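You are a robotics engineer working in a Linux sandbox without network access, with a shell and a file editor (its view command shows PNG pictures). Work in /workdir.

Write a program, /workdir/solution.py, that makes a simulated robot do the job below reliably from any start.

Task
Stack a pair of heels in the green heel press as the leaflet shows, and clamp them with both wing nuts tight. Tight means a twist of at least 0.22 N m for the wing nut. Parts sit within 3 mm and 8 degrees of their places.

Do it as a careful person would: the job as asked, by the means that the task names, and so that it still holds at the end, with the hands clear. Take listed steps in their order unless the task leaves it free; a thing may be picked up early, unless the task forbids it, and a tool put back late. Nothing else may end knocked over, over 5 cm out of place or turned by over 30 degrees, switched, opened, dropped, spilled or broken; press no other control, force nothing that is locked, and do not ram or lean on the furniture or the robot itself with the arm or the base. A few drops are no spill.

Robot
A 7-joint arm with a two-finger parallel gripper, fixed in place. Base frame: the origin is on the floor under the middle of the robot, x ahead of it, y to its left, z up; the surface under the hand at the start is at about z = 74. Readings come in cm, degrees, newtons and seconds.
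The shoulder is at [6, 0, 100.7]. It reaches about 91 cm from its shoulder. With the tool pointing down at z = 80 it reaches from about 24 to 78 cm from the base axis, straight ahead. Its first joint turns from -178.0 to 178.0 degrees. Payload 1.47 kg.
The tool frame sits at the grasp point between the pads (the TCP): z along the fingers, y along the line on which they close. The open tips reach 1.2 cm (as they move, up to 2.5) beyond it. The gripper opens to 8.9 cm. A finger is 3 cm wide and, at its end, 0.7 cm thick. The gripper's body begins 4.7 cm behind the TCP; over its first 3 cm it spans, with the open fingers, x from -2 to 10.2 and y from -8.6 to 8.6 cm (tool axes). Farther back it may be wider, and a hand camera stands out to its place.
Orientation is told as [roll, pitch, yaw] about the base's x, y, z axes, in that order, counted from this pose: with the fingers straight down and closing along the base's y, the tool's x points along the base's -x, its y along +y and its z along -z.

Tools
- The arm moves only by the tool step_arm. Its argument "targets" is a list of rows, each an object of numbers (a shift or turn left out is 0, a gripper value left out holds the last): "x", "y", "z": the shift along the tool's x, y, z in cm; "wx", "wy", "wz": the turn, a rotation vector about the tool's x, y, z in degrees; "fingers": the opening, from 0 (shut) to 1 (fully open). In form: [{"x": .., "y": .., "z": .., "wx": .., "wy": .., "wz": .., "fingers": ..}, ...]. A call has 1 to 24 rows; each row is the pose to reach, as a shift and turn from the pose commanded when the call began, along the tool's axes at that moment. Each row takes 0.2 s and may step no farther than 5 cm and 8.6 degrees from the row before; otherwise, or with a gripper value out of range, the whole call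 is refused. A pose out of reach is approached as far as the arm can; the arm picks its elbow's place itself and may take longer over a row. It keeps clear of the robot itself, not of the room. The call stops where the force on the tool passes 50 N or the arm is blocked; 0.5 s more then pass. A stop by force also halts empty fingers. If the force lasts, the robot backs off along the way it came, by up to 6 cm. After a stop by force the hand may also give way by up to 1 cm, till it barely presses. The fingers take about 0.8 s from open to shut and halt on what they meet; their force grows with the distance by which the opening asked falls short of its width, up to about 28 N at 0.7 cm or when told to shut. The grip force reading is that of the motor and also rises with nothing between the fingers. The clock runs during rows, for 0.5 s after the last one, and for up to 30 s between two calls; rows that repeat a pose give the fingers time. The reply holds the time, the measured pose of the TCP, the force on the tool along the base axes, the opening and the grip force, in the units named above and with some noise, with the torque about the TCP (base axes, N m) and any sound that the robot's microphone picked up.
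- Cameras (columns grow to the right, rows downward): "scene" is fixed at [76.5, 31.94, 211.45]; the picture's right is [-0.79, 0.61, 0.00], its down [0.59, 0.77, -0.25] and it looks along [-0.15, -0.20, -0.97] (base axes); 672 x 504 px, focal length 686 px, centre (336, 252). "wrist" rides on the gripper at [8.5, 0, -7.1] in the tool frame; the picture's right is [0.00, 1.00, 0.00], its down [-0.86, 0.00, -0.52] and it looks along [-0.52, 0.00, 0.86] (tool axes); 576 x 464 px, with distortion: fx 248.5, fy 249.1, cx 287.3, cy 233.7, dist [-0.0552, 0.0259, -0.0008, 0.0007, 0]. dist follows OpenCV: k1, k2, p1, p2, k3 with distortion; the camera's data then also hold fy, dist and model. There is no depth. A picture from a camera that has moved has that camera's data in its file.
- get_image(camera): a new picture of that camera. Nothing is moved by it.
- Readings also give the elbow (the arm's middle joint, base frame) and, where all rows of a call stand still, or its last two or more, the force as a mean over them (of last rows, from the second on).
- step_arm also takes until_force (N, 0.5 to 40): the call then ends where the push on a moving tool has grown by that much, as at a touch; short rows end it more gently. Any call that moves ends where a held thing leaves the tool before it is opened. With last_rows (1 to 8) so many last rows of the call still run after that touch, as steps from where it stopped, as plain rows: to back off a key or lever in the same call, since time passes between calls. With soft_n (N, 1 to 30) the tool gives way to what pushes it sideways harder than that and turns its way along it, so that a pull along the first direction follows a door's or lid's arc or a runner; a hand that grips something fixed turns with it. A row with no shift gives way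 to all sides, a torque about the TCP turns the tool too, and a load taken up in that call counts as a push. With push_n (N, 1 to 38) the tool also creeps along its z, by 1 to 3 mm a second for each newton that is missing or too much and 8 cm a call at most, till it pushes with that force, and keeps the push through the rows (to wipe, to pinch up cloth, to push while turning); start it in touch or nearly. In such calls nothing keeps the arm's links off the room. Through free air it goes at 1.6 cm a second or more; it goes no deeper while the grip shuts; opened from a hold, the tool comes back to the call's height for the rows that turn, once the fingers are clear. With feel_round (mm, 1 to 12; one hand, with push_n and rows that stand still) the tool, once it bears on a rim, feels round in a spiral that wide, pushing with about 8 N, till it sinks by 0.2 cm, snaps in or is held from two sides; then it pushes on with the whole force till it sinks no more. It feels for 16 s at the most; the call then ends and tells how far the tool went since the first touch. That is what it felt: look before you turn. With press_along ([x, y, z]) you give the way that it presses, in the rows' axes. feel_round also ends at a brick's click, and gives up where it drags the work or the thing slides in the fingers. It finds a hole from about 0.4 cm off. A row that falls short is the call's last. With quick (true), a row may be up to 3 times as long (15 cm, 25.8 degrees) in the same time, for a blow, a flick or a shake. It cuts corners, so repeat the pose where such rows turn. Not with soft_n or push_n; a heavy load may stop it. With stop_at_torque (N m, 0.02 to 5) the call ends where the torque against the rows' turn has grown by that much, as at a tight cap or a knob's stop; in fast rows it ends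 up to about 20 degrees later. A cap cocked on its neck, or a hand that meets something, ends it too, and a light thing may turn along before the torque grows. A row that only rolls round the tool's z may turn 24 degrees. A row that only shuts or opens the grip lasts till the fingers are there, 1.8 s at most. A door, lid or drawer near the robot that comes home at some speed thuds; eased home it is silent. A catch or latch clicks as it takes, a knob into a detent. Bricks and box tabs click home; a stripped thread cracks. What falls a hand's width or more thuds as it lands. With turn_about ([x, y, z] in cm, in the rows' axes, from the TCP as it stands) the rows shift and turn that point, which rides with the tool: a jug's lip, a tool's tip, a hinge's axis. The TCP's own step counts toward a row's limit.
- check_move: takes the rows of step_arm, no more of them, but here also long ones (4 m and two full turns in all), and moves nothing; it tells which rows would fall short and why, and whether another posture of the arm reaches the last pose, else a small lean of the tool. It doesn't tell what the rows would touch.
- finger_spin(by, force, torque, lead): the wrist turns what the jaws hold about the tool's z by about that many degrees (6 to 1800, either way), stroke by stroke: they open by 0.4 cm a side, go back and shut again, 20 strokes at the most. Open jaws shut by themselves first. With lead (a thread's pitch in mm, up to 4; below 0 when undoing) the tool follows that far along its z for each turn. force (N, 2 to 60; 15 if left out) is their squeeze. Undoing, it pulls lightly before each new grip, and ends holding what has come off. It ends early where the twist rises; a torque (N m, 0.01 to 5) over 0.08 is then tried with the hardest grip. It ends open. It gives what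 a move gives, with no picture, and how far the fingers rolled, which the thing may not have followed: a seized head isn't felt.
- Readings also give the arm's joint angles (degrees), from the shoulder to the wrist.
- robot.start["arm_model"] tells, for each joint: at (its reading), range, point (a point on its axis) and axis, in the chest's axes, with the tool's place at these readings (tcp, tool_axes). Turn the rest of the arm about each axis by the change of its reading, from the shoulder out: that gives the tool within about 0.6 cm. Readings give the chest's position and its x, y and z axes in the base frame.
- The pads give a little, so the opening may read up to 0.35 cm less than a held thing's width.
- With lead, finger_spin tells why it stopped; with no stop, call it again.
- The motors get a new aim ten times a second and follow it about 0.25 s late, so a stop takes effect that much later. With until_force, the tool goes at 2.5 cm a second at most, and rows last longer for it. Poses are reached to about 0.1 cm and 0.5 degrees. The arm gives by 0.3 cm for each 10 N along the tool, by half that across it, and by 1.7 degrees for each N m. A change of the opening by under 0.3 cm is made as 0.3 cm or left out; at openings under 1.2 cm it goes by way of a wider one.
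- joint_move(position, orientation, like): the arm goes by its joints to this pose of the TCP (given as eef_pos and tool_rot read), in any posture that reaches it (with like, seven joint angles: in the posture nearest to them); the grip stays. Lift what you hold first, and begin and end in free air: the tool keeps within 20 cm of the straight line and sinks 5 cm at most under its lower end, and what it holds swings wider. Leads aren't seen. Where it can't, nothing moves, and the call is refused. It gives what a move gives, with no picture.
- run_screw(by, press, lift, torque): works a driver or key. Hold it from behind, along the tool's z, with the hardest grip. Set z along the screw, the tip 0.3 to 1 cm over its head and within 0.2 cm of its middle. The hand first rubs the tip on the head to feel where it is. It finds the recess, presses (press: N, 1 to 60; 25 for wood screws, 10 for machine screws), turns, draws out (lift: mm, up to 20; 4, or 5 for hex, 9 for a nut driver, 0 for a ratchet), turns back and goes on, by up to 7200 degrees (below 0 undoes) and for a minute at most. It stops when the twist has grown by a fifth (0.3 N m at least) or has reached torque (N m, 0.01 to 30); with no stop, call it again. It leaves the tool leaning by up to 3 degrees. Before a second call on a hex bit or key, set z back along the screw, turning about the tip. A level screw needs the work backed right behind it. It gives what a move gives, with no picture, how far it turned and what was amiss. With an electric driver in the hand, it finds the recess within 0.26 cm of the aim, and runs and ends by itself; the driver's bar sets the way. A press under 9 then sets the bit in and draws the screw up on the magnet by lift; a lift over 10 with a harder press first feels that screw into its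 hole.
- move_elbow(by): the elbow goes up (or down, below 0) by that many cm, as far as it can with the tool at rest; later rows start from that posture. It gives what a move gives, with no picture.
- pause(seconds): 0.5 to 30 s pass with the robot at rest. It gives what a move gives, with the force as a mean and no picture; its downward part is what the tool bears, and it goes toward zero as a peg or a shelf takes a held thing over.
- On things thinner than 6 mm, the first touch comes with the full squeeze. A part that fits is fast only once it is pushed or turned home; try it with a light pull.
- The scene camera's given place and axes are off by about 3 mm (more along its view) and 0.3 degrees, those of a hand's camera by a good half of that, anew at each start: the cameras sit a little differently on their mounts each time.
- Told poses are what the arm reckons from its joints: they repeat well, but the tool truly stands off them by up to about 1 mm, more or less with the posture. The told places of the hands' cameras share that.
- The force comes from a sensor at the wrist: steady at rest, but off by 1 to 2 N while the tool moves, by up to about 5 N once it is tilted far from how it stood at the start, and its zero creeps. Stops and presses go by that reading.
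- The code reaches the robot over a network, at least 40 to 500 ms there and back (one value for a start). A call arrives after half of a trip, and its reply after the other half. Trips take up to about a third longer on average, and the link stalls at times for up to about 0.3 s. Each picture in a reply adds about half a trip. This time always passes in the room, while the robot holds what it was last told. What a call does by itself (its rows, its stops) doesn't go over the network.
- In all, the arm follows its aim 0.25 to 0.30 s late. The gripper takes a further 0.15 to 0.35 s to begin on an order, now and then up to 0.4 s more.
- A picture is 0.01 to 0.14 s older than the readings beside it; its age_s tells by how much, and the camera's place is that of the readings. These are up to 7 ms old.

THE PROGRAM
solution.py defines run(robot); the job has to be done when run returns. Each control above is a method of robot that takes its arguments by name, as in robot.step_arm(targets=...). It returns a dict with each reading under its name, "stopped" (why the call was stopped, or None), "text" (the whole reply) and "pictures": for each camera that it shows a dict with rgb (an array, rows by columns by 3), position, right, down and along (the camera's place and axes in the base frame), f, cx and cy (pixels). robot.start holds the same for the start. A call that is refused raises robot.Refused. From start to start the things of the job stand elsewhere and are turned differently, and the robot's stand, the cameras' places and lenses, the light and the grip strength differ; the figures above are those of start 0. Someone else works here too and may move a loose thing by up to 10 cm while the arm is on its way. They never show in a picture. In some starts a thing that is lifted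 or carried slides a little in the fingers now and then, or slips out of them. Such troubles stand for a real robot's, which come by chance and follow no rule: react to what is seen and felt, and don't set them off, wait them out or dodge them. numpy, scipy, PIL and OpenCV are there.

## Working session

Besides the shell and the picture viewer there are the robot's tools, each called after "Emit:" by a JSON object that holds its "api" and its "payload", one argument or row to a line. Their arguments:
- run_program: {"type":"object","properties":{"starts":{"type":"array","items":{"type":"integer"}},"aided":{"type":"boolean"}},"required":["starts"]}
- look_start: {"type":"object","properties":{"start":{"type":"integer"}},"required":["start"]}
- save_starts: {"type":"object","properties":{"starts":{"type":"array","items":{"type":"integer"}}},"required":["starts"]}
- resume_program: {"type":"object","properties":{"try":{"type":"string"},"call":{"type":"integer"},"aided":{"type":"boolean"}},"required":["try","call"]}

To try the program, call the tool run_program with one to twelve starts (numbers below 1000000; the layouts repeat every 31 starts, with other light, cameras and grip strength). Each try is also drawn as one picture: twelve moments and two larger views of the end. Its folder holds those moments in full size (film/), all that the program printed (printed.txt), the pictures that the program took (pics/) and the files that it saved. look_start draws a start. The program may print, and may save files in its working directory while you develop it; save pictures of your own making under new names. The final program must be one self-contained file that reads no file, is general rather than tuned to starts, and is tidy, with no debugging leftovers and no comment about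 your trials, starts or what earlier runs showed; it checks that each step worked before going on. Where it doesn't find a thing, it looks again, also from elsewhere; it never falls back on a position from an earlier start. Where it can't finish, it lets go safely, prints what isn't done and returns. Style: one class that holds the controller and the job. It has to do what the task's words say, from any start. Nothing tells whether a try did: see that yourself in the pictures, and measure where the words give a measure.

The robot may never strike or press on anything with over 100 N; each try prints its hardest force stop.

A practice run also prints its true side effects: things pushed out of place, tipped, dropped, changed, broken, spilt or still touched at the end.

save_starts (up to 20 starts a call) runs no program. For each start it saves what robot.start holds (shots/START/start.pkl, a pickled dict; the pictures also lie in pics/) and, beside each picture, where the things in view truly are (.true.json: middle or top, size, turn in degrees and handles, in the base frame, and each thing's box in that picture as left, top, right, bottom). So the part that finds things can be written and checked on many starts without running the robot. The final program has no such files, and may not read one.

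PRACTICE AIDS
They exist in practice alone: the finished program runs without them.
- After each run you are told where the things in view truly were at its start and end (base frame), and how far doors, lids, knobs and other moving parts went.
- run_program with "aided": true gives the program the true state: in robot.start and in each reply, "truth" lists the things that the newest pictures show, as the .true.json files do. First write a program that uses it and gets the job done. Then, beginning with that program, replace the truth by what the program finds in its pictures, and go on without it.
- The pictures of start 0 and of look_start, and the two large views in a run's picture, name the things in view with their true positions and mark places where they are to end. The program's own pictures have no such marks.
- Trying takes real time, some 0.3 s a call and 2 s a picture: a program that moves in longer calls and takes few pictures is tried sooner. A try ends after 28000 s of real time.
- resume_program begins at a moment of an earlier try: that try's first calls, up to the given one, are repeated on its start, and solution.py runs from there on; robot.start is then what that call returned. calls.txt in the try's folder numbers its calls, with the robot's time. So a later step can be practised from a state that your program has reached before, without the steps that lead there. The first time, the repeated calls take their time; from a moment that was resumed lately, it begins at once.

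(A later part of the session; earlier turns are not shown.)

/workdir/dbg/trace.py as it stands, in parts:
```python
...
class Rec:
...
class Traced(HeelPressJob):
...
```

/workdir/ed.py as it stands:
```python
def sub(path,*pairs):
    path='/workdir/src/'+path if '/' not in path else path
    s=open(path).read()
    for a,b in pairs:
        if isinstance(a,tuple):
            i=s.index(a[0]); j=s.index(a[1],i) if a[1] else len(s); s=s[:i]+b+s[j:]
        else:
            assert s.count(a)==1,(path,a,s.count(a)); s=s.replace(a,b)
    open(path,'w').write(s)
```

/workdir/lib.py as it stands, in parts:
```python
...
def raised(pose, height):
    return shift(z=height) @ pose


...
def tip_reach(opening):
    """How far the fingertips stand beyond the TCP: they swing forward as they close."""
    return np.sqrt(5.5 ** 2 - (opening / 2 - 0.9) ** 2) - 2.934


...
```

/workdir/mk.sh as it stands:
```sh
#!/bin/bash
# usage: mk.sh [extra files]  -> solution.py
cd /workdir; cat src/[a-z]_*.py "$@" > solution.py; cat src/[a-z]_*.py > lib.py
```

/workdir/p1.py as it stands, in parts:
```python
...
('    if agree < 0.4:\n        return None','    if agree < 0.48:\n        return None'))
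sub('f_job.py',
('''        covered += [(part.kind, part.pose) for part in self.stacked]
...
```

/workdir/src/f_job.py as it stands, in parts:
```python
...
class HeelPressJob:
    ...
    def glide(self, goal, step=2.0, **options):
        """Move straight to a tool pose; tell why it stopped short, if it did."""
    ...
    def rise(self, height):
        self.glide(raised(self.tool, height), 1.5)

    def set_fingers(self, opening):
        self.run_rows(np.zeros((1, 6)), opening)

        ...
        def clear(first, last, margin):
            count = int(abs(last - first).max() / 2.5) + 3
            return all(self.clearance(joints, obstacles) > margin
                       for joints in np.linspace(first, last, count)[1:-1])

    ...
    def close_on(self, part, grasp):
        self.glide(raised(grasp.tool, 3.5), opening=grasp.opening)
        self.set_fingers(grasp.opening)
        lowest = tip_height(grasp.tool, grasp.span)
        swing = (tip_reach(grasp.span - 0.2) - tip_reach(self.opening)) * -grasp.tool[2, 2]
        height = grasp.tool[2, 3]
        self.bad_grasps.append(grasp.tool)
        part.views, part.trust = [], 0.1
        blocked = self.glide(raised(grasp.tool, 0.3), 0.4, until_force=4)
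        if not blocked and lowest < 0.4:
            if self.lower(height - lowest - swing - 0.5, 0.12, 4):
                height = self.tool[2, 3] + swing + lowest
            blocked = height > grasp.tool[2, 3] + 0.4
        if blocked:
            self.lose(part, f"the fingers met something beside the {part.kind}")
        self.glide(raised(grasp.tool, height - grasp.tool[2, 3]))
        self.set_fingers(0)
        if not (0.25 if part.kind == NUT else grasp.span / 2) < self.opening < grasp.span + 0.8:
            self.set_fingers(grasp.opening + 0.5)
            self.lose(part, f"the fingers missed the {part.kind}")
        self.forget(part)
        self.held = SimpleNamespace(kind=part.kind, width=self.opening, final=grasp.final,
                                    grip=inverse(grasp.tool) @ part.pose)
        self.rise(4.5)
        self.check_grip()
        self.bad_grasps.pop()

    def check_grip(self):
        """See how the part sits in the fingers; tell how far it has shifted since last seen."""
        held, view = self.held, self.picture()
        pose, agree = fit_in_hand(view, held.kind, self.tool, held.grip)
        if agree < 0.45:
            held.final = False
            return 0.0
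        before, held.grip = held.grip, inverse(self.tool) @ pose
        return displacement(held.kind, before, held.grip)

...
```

Emit:
{"api": "resume_program", "payload": {
  "try": "063_start259",
  "call": 287
}}

```text
start 259: the program ran to its end; ended at 634 s after 1 calls; force stops 1, the hardest at 50 N; side effects: hp lift3a is still touched; picture: runs/069_start259/film.png
truly, at the start (base frame, cm): dark lift middle [70.1, -2.2, 74.4], turned -172.0 degrees; dark lift middle [30.2, 4.9, 74.4], turned 60.0 degrees; pale lift middle [32.8, 25.1, 74.4], turned 173.0 degrees; pale lift middle [79.1, -1.1, 74.4], turned -53.0 degrees; oxblood lift middle [51.4, 27.0, 74.4], turned -150.0 degrees; oxblood lift middle [77.7, 18.7, 74.4], turned 32.0 degrees; tan lift middle [49.7, 12.7, 74.4], turned -152.0 degrees; tan lift middle [38.1, 14.0, 74.4], turned -107.0 degrees; rubber top piece middle [70.4, 7.0, 74.4], turned -96.0 degrees; rubber top piece middle [69.3, 18.5, 74.4], turned -18.0 degrees; wooden caul middle [51.3, 25.8, 75.4], turned -168.0 degrees; pressure bar middle [52.4, -11.9, 75.6], turned 180.0 degrees; wing nut middle [63.7, 11.2, 74.8], turned 34.0 degrees; wing nut middle [32.6, -3.7, 74.8], turned -80.0 degrees
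truly, at the end (base frame, cm): dark lift middle [56.1, 3.0, 76.0], turned 180.0 degrees; dark lift middle [48.0, 3.0, 76.0], turned -179.0 degrees; pale lift middle [56.1, 3.2, 76.8], turned 180.0 degrees; pale lift middle [48.1, 3.2, 76.8], turned 180.0 degrees; oxblood lift middle [56.0, 3.3, 77.6], turned 179.0 degrees; oxblood lift middle [48.0, 3.2, 77.6], turned 180.0 degrees; tan lift middle [48.0, 3.5, 78.4], turned 180.0 degrees; tan lift middle [52.7, 3.4, 77.8], turned -176.0 degrees; rubber top piece middle [70.4, 7.0, 74.4], turned -96.0 degrees; rubber top piece middle [69.3, 18.5, 74.4], turned -18.0 degrees; wooden caul middle [40.1, 35.0, 74.6], turned 180.0 degrees; pressure bar middle [52.4, -11.9, 75.6], turned 180.0 degrees; wing nut middle [63.7, 11.2, 74.8], turned 34.0 degrees; wing nut middle [32.6, -3.7, 74.8], turned -80.0 degrees; bar rest middle [52.4, -8.6, 74.6], turned 180.0 degrees; leaflet middle [52.0, -24.6, 87.3], turned 180.0 degrees
time: 632.8
eef_pos: [47.83, 3.55, 80.69]
tool_rot: [-0.3, 11.1, -170.8]
wrist_force: [0.0, 0.4, 1.2]
mean force: [-0.99, -0.12, 3.41]
wrist_torque: [-0.03, 0.02, 0.02]
grip_width: 5.12
finger_force: 27.4
joint angles: [7.8, 2.5, -2.9, 148.7, 4.0, 17.8, -8.0]
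elbow: [12.51, 0.6, 129.7]
joints allow a turn about the tool's z of: [180.0, -170.0]
the tool went since the first touch: [-0.11, 0.0, -1.41]
chest position: [0.0, 0.0, 100.69]
chest axes: [[1.0, 0.0, 0.0], [0.0, 1.0, 0.0], [0.0, 0.0, 1.0]]
stops so far: 1, the hardest at 50 N
stopped in row 3: it sank and bears again, or is held from two sides; the commanded pose is now the measured one
```

Emit:
{"api": "resume_program", "payload": {
  "try": "063_start259",
  "call": 201
}}

```text
start 259: the program ran to its end; ended at 470 s after 1 calls; force stops 1, the hardest at 50 N; side effects: none; picture: runs/070_start259/film.png
truly, at the start (base frame, cm): dark lift middle [70.1, -2.2, 74.4], turned -172.0 degrees; dark lift middle [30.2, 4.9, 74.4], turned 60.0 degrees; pale lift middle [32.8, 25.1, 74.4], turned 173.0 degrees; pale lift middle [79.1, -1.1, 74.4], turned -53.0 degrees; oxblood lift middle [51.4, 27.0, 74.4], turned -150.0 degrees; oxblood lift middle [77.7, 18.7, 74.4], turned 32.0 degrees; tan lift middle [49.7, 12.7, 74.4], turned -152.0 degrees; tan lift middle [38.1, 14.0, 74.4], turned -107.0 degrees; rubber top piece middle [70.4, 7.0, 74.4], turned -96.0 degrees; rubber top piece middle [69.3, 18.5, 74.4], turned -18.0 degrees; wooden caul middle [51.3, 25.8, 75.4], turned -168.0 degrees; pressure bar middle [52.4, -11.9, 75.6], turned 180.0 degrees; wing nut middle [63.7, 11.2, 74.8], turned 34.0 degrees; wing nut middle [32.6, -3.7, 74.8], turned -80.0 degrees
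truly, at the end (base frame, cm): dark lift middle [56.1, 3.0, 76.0], turned 180.0 degrees; dark lift middle [48.1, 3.0, 76.0], turned -180.0 degrees; pale lift middle [56.1, 3.2, 76.8], turned -180.0 degrees; pale lift middle [48.0, 3.1, 76.8], turned 180.0 degrees; oxblood lift middle [51.4, 27.0, 74.4], turned -150.0 degrees; oxblood lift middle [77.7, 18.7, 74.4], turned 32.0 degrees; tan lift middle [49.7, 12.7, 74.4], turned -152.0 degrees; tan lift middle [38.1, 14.0, 74.4], turned -107.0 degrees; rubber top piece middle [70.4, 7.0, 74.4], turned -96.0 degrees; rubber top piece middle [69.3, 18.5, 74.4], turned -18.0 degrees; wooden caul middle [40.1, 35.0, 74.6], turned 180.0 degrees; pressure bar middle [52.4, -11.9, 75.6], turned 180.0 degrees; wing nut middle [63.7, 11.2, 74.8], turned 34.0 degrees; wing nut middle [32.6, -3.7, 74.8], turned -80.0 degrees; bar rest middle [52.4, -8.6, 74.6], turned 180.0 degrees; leaflet middle [52.0, -24.6, 87.3], turned 180.0 degrees
taken
```

Emit:
{"api": "resume_program", "payload": {
  "try": "063_start259",
  "call": 141
}}

```text
start 259: the program ran to its end; ended at 362 s after 1 calls; force stops 1, the hardest at 50 N; side effects: hp lift0b is still touched; picture: runs/071_start259/film.png
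truly, at the start (base frame, cm): dark lift middle [70.1, -2.2, 74.4], turned -172.0 degrees; dark lift middle [30.2, 4.9, 74.4], turned 60.0 degrees; pale lift middle [32.8, 25.1, 74.4], turned 173.0 degrees; pale lift middle [79.1, -1.1, 74.4], turned -53.0 degrees; oxblood lift middle [51.4, 27.0, 74.4], turned -150.0 degrees; oxblood lift middle [77.7, 18.7, 74.4], turned 32.0 degrees; tan lift middle [49.7, 12.7, 74.4], turned -152.0 degrees; tan lift middle [38.1, 14.0, 74.4], turned -107.0 degrees; rubber top piece middle [70.4, 7.0, 74.4], turned -96.0 degrees; rubber top piece middle [69.3, 18.5, 74.4], turned -18.0 degrees; wooden caul middle [51.3, 25.8, 75.4], turned -168.0 degrees; pressure bar middle [52.4, -11.9, 75.6], turned 180.0 degrees; wing nut middle [63.7, 11.2, 74.8], turned 34.0 degrees; wing nut middle [32.6, -3.7, 74.8], turned -80.0 degrees
truly, at the end (base frame, cm): dark lift middle [56.0, 3.0, 76.0], turned 180.0 degrees; dark lift middle [25.5, -0.5, 78.9], turned 66.0 degrees; pale lift middle [32.8, 25.1, 74.4], turned 173.0 degrees; pale lift middle [79.1, -1.1, 74.4], turned -53.0 degrees; oxblood lift middle [51.4, 27.0, 74.4], turned -150.0 degrees; oxblood lift middle [77.7, 18.7, 74.4], turned 32.0 degrees; tan lift middle [49.7, 12.7, 74.4], turned -152.0 degrees; tan lift middle [38.1, 14.0, 74.4], turned -107.0 degrees; rubber top piece middle [70.4, 7.0, 74.4], turned -96.0 degrees; rubber top piece middle [69.3, 18.5, 74.4], turned -18.0 degrees; wooden caul middle [40.1, 35.0, 74.6], turned 180.0 degrees; pressure bar middle [52.4, -11.9, 75.6], turned 180.0 degrees; wing nut middle [63.7, 11.2, 74.8], turned 34.0 degrees; wing nut middle [32.6, -3.7, 74.8], turned -80.0 degrees; bar rest middle [52.4, -8.6, 74.6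], turned 180.0 degrees; leaflet middle [52.0, -24.6, 87.3], turned 180.0 degrees
time: 360.2
eef_pos: [25.53, -0.48, 81.07]
tool_rot: [0.4, 12.1, 66.4]
wrist_force: [0.1, -0.3, 0.3]
wrist_torque: [0.08, 0.01, 0.0]
grip_width: 5.8
finger_force: 27.9
joint angles: [4.3, -37.3, 4.8, 176.7, -9.7, 47.6, 128.6]
elbow: [-7.61, -0.61, 127.19]
joints allow a turn about the tool's z of: [60.0, -340.0]
chest position: [0.0, 0.0, 100.69]
chest axes: [[1.0, 0.0, 0.0], [0.0, 1.0, 0.0], [0.0, 0.0, 1.0]]
stops so far: 1, the hardest at 50 N
```

Emit:
{"api": "resume_program", "payload": {
  "try": "063_start259",
  "call": 119
}}

```text
start 259: the program ran to its end; ended at 314 s after 1 calls; force stops 1, the hardest at 50 N; side effects: none; picture: runs/072_start259/film.png
truly, at the start (base frame, cm): dark lift middle [70.1, -2.2, 74.4], turned -172.0 degrees; dark lift middle [30.2, 4.9, 74.4], turned 60.0 degrees; pale lift middle [32.8, 25.1, 74.4], turned 173.0 degrees; pale lift middle [79.1, -1.1, 74.4], turned -53.0 degrees; oxblood lift middle [51.4, 27.0, 74.4], turned -150.0 degrees; oxblood lift middle [77.7, 18.7, 74.4], turned 32.0 degrees; tan lift middle [49.7, 12.7, 74.4], turned -152.0 degrees; tan lift middle [38.1, 14.0, 74.4], turned -107.0 degrees; rubber top piece middle [70.4, 7.0, 74.4], turned -96.0 degrees; rubber top piece middle [69.3, 18.5, 74.4], turned -18.0 degrees; wooden caul middle [51.3, 25.8, 75.4], turned -168.0 degrees; pressure bar middle [52.4, -11.9, 75.6], turned 180.0 degrees; wing nut middle [63.7, 11.2, 74.8], turned 34.0 degrees; wing nut middle [32.6, -3.7, 74.8], turned -80.0 degrees
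truly, at the end (base frame, cm): dark lift middle [56.0, 3.0, 76.0], turned 180.0 degrees; dark lift middle [25.7, -0.5, 74.4], turned 66.0 degrees; pale lift middle [32.8, 25.1, 74.4], turned 173.0 degrees; pale lift middle [79.1, -1.1, 74.4], turned -53.0 degrees; oxblood lift middle [51.4, 27.0, 74.4], turned -150.0 degrees; oxblood lift middle [77.7, 18.7, 74.4], turned 32.0 degrees; tan lift middle [49.7, 12.7, 74.4], turned -152.0 degrees; tan lift middle [38.1, 14.0, 74.4], turned -107.0 degrees; rubber top piece middle [70.4, 7.0, 74.4], turned -96.0 degrees; rubber top piece middle [69.3, 18.5, 74.4], turned -18.0 degrees; wooden caul middle [40.1, 35.0, 74.6], turned 180.0 degrees; pressure bar middle [52.4, -11.9, 75.6], turned 180.0 degrees; wing nut middle [63.7, 11.2, 74.8], turned 34.0 degrees; wing nut middle [32.6, -3.7, 74.8], turned -80.0 degrees; bar rest middle [52.4, -8.6, 74.6], turned 180.0 degrees; leaflet middle [52.0, -24.6, 87.3], turned 180.0 degrees
time: 312.3
eef_pos: [30.07, 4.98, 81.46]
tool_rot: [0.1, 0.1, 60.1]
wrist_force: [-0.2, 0.1, 0.1]
wrist_torque: [0.01, -0.03, 0.01]
grip_width: 7.84
finger_force: 0.0
joint angles: [8.6, -29.3, 4.0, 172.3, 3.2, 37.2, 129.4]
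elbow: [-3.71, -1.11, 128.79]
joints allow a turn about the tool's z of: [80.0, -350.0]
chest position: [0.0, 0.0, 100.69]
chest axes: [[1.0, 0.0, 0.0], [0.0, 1.0, 0.0], [0.0, 0.0, 1.0]]
stops so far: 1, the hardest at 50 N
```

Emit:
{"api": "resume_program", "payload": {
  "try": "063_start259",
  "call": 105
}}

```text
start 259: the program ran to its end; ended at 287 s after 1 calls; force stops 0; side effects: hp lift0a is still touched; picture: runs/073_start259/film.png
truly, at the start (base frame, cm): dark lift middle [70.1, -2.2, 74.4], turned -172.0 degrees; dark lift middle [30.2, 4.9, 74.4], turned 60.0 degrees; pale lift middle [32.8, 25.1, 74.4], turned 173.0 degrees; pale lift middle [79.1, -1.1, 74.4], turned -53.0 degrees; oxblood lift middle [51.4, 27.0, 74.4], turned -150.0 degrees; oxblood lift middle [77.7, 18.7, 74.4], turned 32.0 degrees; tan lift middle [49.7, 12.7, 74.4], turned -152.0 degrees; tan lift middle [38.1, 14.0, 74.4], turned -107.0 degrees; rubber top piece middle [70.4, 7.0, 74.4], turned -96.0 degrees; rubber top piece middle [69.3, 18.5, 74.4], turned -18.0 degrees; wooden caul middle [51.3, 25.8, 75.4], turned -168.0 degrees; pressure bar middle [52.4, -11.9, 75.6], turned 180.0 degrees; wing nut middle [63.7, 11.2, 74.8], turned 34.0 degrees; wing nut middle [32.6, -3.7, 74.8], turned -80.0 degrees
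truly, at the end (base frame, cm): dark lift middle [56.1, 3.0, 76.0], turned 180.0 degrees; dark lift middle [30.2, 4.9, 74.4], turned 60.0 degrees; pale lift middle [32.8, 25.1, 74.4], turned 173.0 degrees; pale lift middle [79.1, -1.1, 74.4], turned -53.0 degrees; oxblood lift middle [51.4, 27.0, 74.4], turned -150.0 degrees; oxblood lift middle [77.7, 18.7, 74.4], turned 32.0 degrees; tan lift middle [49.7, 12.7, 74.4], turned -152.0 degrees; tan lift middle [38.1, 14.0, 74.4], turned -107.0 degrees; rubber top piece middle [70.4, 7.0, 74.4], turned -96.0 degrees; rubber top piece middle [69.3, 18.5, 74.4], turned -18.0 degrees; wooden caul middle [40.1, 35.0, 74.6], turned 180.0 degrees; pressure bar middle [52.4, -11.9, 75.6], turned 180.0 degrees; wing nut middle [63.7, 11.2, 74.8], turned 34.0 degrees; bar rest middle [52.4, -8.6, 74.6], turned 180.0 degrees; leaflet middle [52.0, -24.6, 87.3], turned 180.0 degrees; right toe half middle [90.9, 15.8, 76.2], turned 180.0 degrees
time: 285.3
eef_pos: [55.9, 2.99, 78.18]
tool_rot: [0.0, 11.4, -179.8]
wrist_force: [-0.5, 0.0, 1.2]
wrist_torque: [-0.02, -0.01, 0.0]
grip_width: 5.8
finger_force: 27.8
joint angles: [8.1, 18.2, -4.3, 132.5, 1.8, 18.0, 2.3]
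elbow: [19.99, 1.59, 126.89]
joints allow a turn about the tool's z of: [220.0, -220.0]
chest position: [0.0, 0.0, 100.69]
chest axes: [[1.0, 0.0, 0.0], [0.0, 1.0, 0.0], [0.0, 0.0, 1.0]]
stopped in row 7: the force on the tool changed by as much as was asked; the commanded pose now lies on the row's line, as far along as the tool got
```

```bash
cd /workdir && cat > solution.py <<'EOF'
def show(n, r):
    print(n, r["eef_pos"], r["wrist_force"], r["grip_width"], (r["stopped"] or "")[:200], [l for l in r["text"].split("\n") if "so far" in l])
def run(robot):
    show("116", robot.start)
    show("close", robot.step_arm(targets=[{"fingers": 0}]))
    show("open", robot.step_arm(targets=[{"fingers": 0.88}]))
    show("rise", robot.step_arm(targets=[{"z": -1.25 * k} for k in (1, 2, 3, 4)]))
EOF
```

```text
(no output)
```

Emit:
{"api": "resume_program", "payload": {
  "try": "063_start259",
  "call": 116
}}

```text
start 259: the program ran to its end; ended at 312 s after 3 calls; force stops 1, the hardest at 50 N; side effects: none; picture: runs/074_start259/film.png
truly, at the start (base frame, cm): dark lift middle [70.1, -2.2, 74.4], turned -172.0 degrees; dark lift middle [30.2, 4.9, 74.4], turned 60.0 degrees; pale lift middle [32.8, 25.1, 74.4], turned 173.0 degrees; pale lift middle [79.1, -1.1, 74.4], turned -53.0 degrees; oxblood lift middle [51.4, 27.0, 74.4], turned -150.0 degrees; oxblood lift middle [77.7, 18.7, 74.4], turned 32.0 degrees; tan lift middle [49.7, 12.7, 74.4], turned -152.0 degrees; tan lift middle [38.1, 14.0, 74.4], turned -107.0 degrees; rubber top piece middle [70.4, 7.0, 74.4], turned -96.0 degrees; rubber top piece middle [69.3, 18.5, 74.4], turned -18.0 degrees; wooden caul middle [51.3, 25.8, 75.4], turned -168.0 degrees; pressure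 bar middle [52.4, -11.9, 75.6], turned 180.0 degrees; wing nut middle [63.7, 11.2, 74.8], turned 34.0 degrees; wing nut middle [32.6, -3.7, 74.8], turned -80.0 degrees
truly, at the end (base frame, cm): dark lift middle [56.0, 3.0, 76.0], turned 180.0 degrees; dark lift middle [25.7, -0.5, 74.4], turned 66.0 degrees; pale lift middle [32.8, 25.1, 74.4], turned 173.0 degrees; pale lift middle [79.1, -1.1, 74.4], turned -53.0 degrees; oxblood lift middle [51.4, 27.0, 74.4], turned -150.0 degrees; oxblood lift middle [77.7, 18.7, 74.4], turned 32.0 degrees; tan lift middle [49.7, 12.7, 74.4], turned -152.0 degrees; tan lift middle [38.1, 14.0, 74.4], turned -107.0 degrees; rubber top piece middle [70.4, 7.0, 74.4], turned -96.0 degrees; rubber top piece middle [69.3, 18.5, 74.4], turned -18.0 degrees; wooden caul middle [40.1, 35.0, 74.6], turned 180.0 degrees; pressure bar middle [52.4, -11.9, 75.6], turned 180.0 degrees; wing nut middle [63.7, 11.2, 74.8], turned 34.0 degrees; wing nut middle [32.6, -3.7, 74.8], turned -80.0 degrees; bar rest middle [52.4, -8.6, 74.6], turned 180.0 degrees; leaflet middle [52.0, -24.6, 87.3], turned 180.0 degrees
116 [30.16, 4.94, 76.29] [0.2, 0.2, 0.3] 7.4  []
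close [30.06, 4.95, 76.44] [0.6, 0.0, 1.1] 0.0 stopped in row 1: the force on the tool passed its limit at 50 N (the readings are from after the stop); the commanded pose is now the measured one ['stops so far: 1, the hardest at 50 N']
open [30.1, 5.02, 76.45] [0.0, -0.1, 0.5] 7.84  ['stops so far: 1, the hardest at 50 N']
rise [30.07, 5.0, 81.44] [-0.3, 0.1, 0.1] 7.84  ['stops so far: 1, the hardest at 50 N']
```

```bash
cd /workdir && cat > /tmp/e.py <<'EOF'
from ed import sub
sub('f_job.py',
('''        self.glide(raised(grasp.tool, height - grasp.tool[2, 3]))
        self.set_fingers(0)
''','''        self.glide(raised(grasp.tool, height - grasp.tool[2, 3]))
        self.shut_on(grasp.span)
'''),
('''    def check_grip(self):
''','''    def shut_on(self, span):
        """Shut the fingers; if nothing halts them at `span`, lift their swinging tips clear."""
        firm = span - 0.75
        swing = (tip_reach(1.8) - tip_reach(firm)) * -self.tool[2, 2]
        if swing > 0.05:
            self.set_fingers(firm)
            if self.opening < firm + 0.2:
                self.rise(swing)
        self.set_fingers(0)

    def check_grip(self):
'''))
EOF
PYTHONPATH=. python3 /tmp/e.py && cat > dbg/e33.py <<'EOF'
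def run(robot):
    job=Traced(Rec(robot)); job.shut_on(5.8); job.set_fingers(7.8); job.rise(5)
    print(open('log.txt').read())
EOF
./mk.sh dbg/trace.py dbg/e33.py
```

```text
(no output)
```

Emit:
{"api": "resume_program", "payload": {
  "try": "063_start259",
  "call": 116
}}

```text
start 259: the program ran to its end; ended at 315 s after 5 calls; force stops 0; side effects: none; picture: runs/075_start259/film.png
truly, at the start (base frame, cm): dark lift middle [70.1, -2.2, 74.4], turned -172.0 degrees; dark lift middle [30.2, 4.9, 74.4], turned 60.0 degrees; pale lift middle [32.8, 25.1, 74.4], turned 173.0 degrees; pale lift middle [79.1, -1.1, 74.4], turned -53.0 degrees; oxblood lift middle [51.4, 27.0, 74.4], turned -150.0 degrees; oxblood lift middle [77.7, 18.7, 74.4], turned 32.0 degrees; tan lift middle [49.7, 12.7, 74.4], turned -152.0 degrees; tan lift middle [38.1, 14.0, 74.4], turned -107.0 degrees; rubber top piece middle [70.4, 7.0, 74.4], turned -96.0 degrees; rubber top piece middle [69.3, 18.5, 74.4], turned -18.0 degrees; wooden caul middle [51.3, 25.8, 75.4], turned -168.0 degrees; pressure bar middle [52.4, -11.9, 75.6], turned 180.0 degrees; wing nut middle [63.7, 11.2, 74.8], turned 34.0 degrees; wing nut middle [32.6, -3.7, 74.8], turned -80.0 degrees
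truly, at the end (base frame, cm): dark lift middle [56.0, 3.0, 76.0], turned 180.0 degrees; dark lift middle [25.7, -0.5, 74.4], turned 66.0 degrees; pale lift middle [32.8, 25.1, 74.4], turned 173.0 degrees; pale lift middle [79.1, -1.1, 74.4], turned -53.0 degrees; oxblood lift middle [51.4, 27.0, 74.4], turned -150.0 degrees; oxblood lift middle [77.7, 18.7, 74.4], turned 32.0 degrees; tan lift middle [49.7, 12.7, 74.4], turned -152.0 degrees; tan lift middle [38.1, 14.0, 74.4], turned -107.0 degrees; rubber top piece middle [70.4, 7.0, 74.4], turned -96.0 degrees; rubber top piece middle [69.3, 18.5, 74.4], turned -18.0 degrees; wooden caul middle [40.1, 35.0, 74.6], turned 180.0 degrees; pressure bar middle [52.4, -11.9, 75.6], turned 180.0 degrees; wing nut middle [63.7, 11.2, 74.8], turned 34.0 degrees; wing nut middle [32.6, -3.7, 74.8], turned -80.0 degrees; bar rest middle [52.4, -8.6, 74.6], turned 180.0 degrees; leaflet middle [52.0, -24.6, 87.3], turned 180.0 degrees
      #1 step (1, {'fingers': 0.57})  t308 [30.18, 4.94, 76.32] [-0.1, 0.4, 60.1] F[0.5, 0.2, 1.8] T[0.04, 0.05, -0.01] w5.04 
      #2 step (2, {'z': -0.25})  t309 [30.14, 4.95, 76.53] [-0.2, 0.4, 60.1] F[0.0, 0.2, 0.6] T[0.0, 0.0, 0.01] w5.04 
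      #3 step (1, {'fingers': 0.0})  t311 [30.1, 4.96, 76.46] [-0.2, 0.5, 60.1] F[-0.1, -0.1, 0.4] T[0.03, -0.01, 0.01] w0.00 
      #4 step (1, {'fingers': 0.88})  t313 [30.13, 4.95, 76.5] [-0.2, 0.4, 60.1] F[-0.3, 0.3, 0.3] T[-0.03, -0.04, 0.01] w7.80 
      #5 step (5, {'x': 0.03, 'z': -5.0})  t315 [30.04, 4.96, 81.49] [-0.2, 0.4, 60.0] F[-0.3, 0.0, 0.2] T[0.02, -0.04, 0.01] w7.80
```

```bash
cd /workdir && ./mk.sh && cp solution.py final_076.py && cp -r src src_bak076 && python3 t31.py; awk 'length>100' solution.py; diff final_058.py solution.py
```

```text
unused fn __init__
1839c1839
<         self.set_fingers(0)
---
>         self.shut_on(grasp.span)
1848a1849,1858
> 
>     def shut_on(self, span):
>         """Shut the fingers; if nothing halts them at `span`, lift their swinging tips clear."""
>         firm = span - 0.75
>         swing = (tip_reach(1.8) - tip_reach(firm)) * -self.tool[2, 2]
>         if swing > 0.05:
>             self.set_fingers(firm)
>             if self.opening < firm + 0.2:
>                 self.rise(swing)
>         self.set_fingers(0)
```

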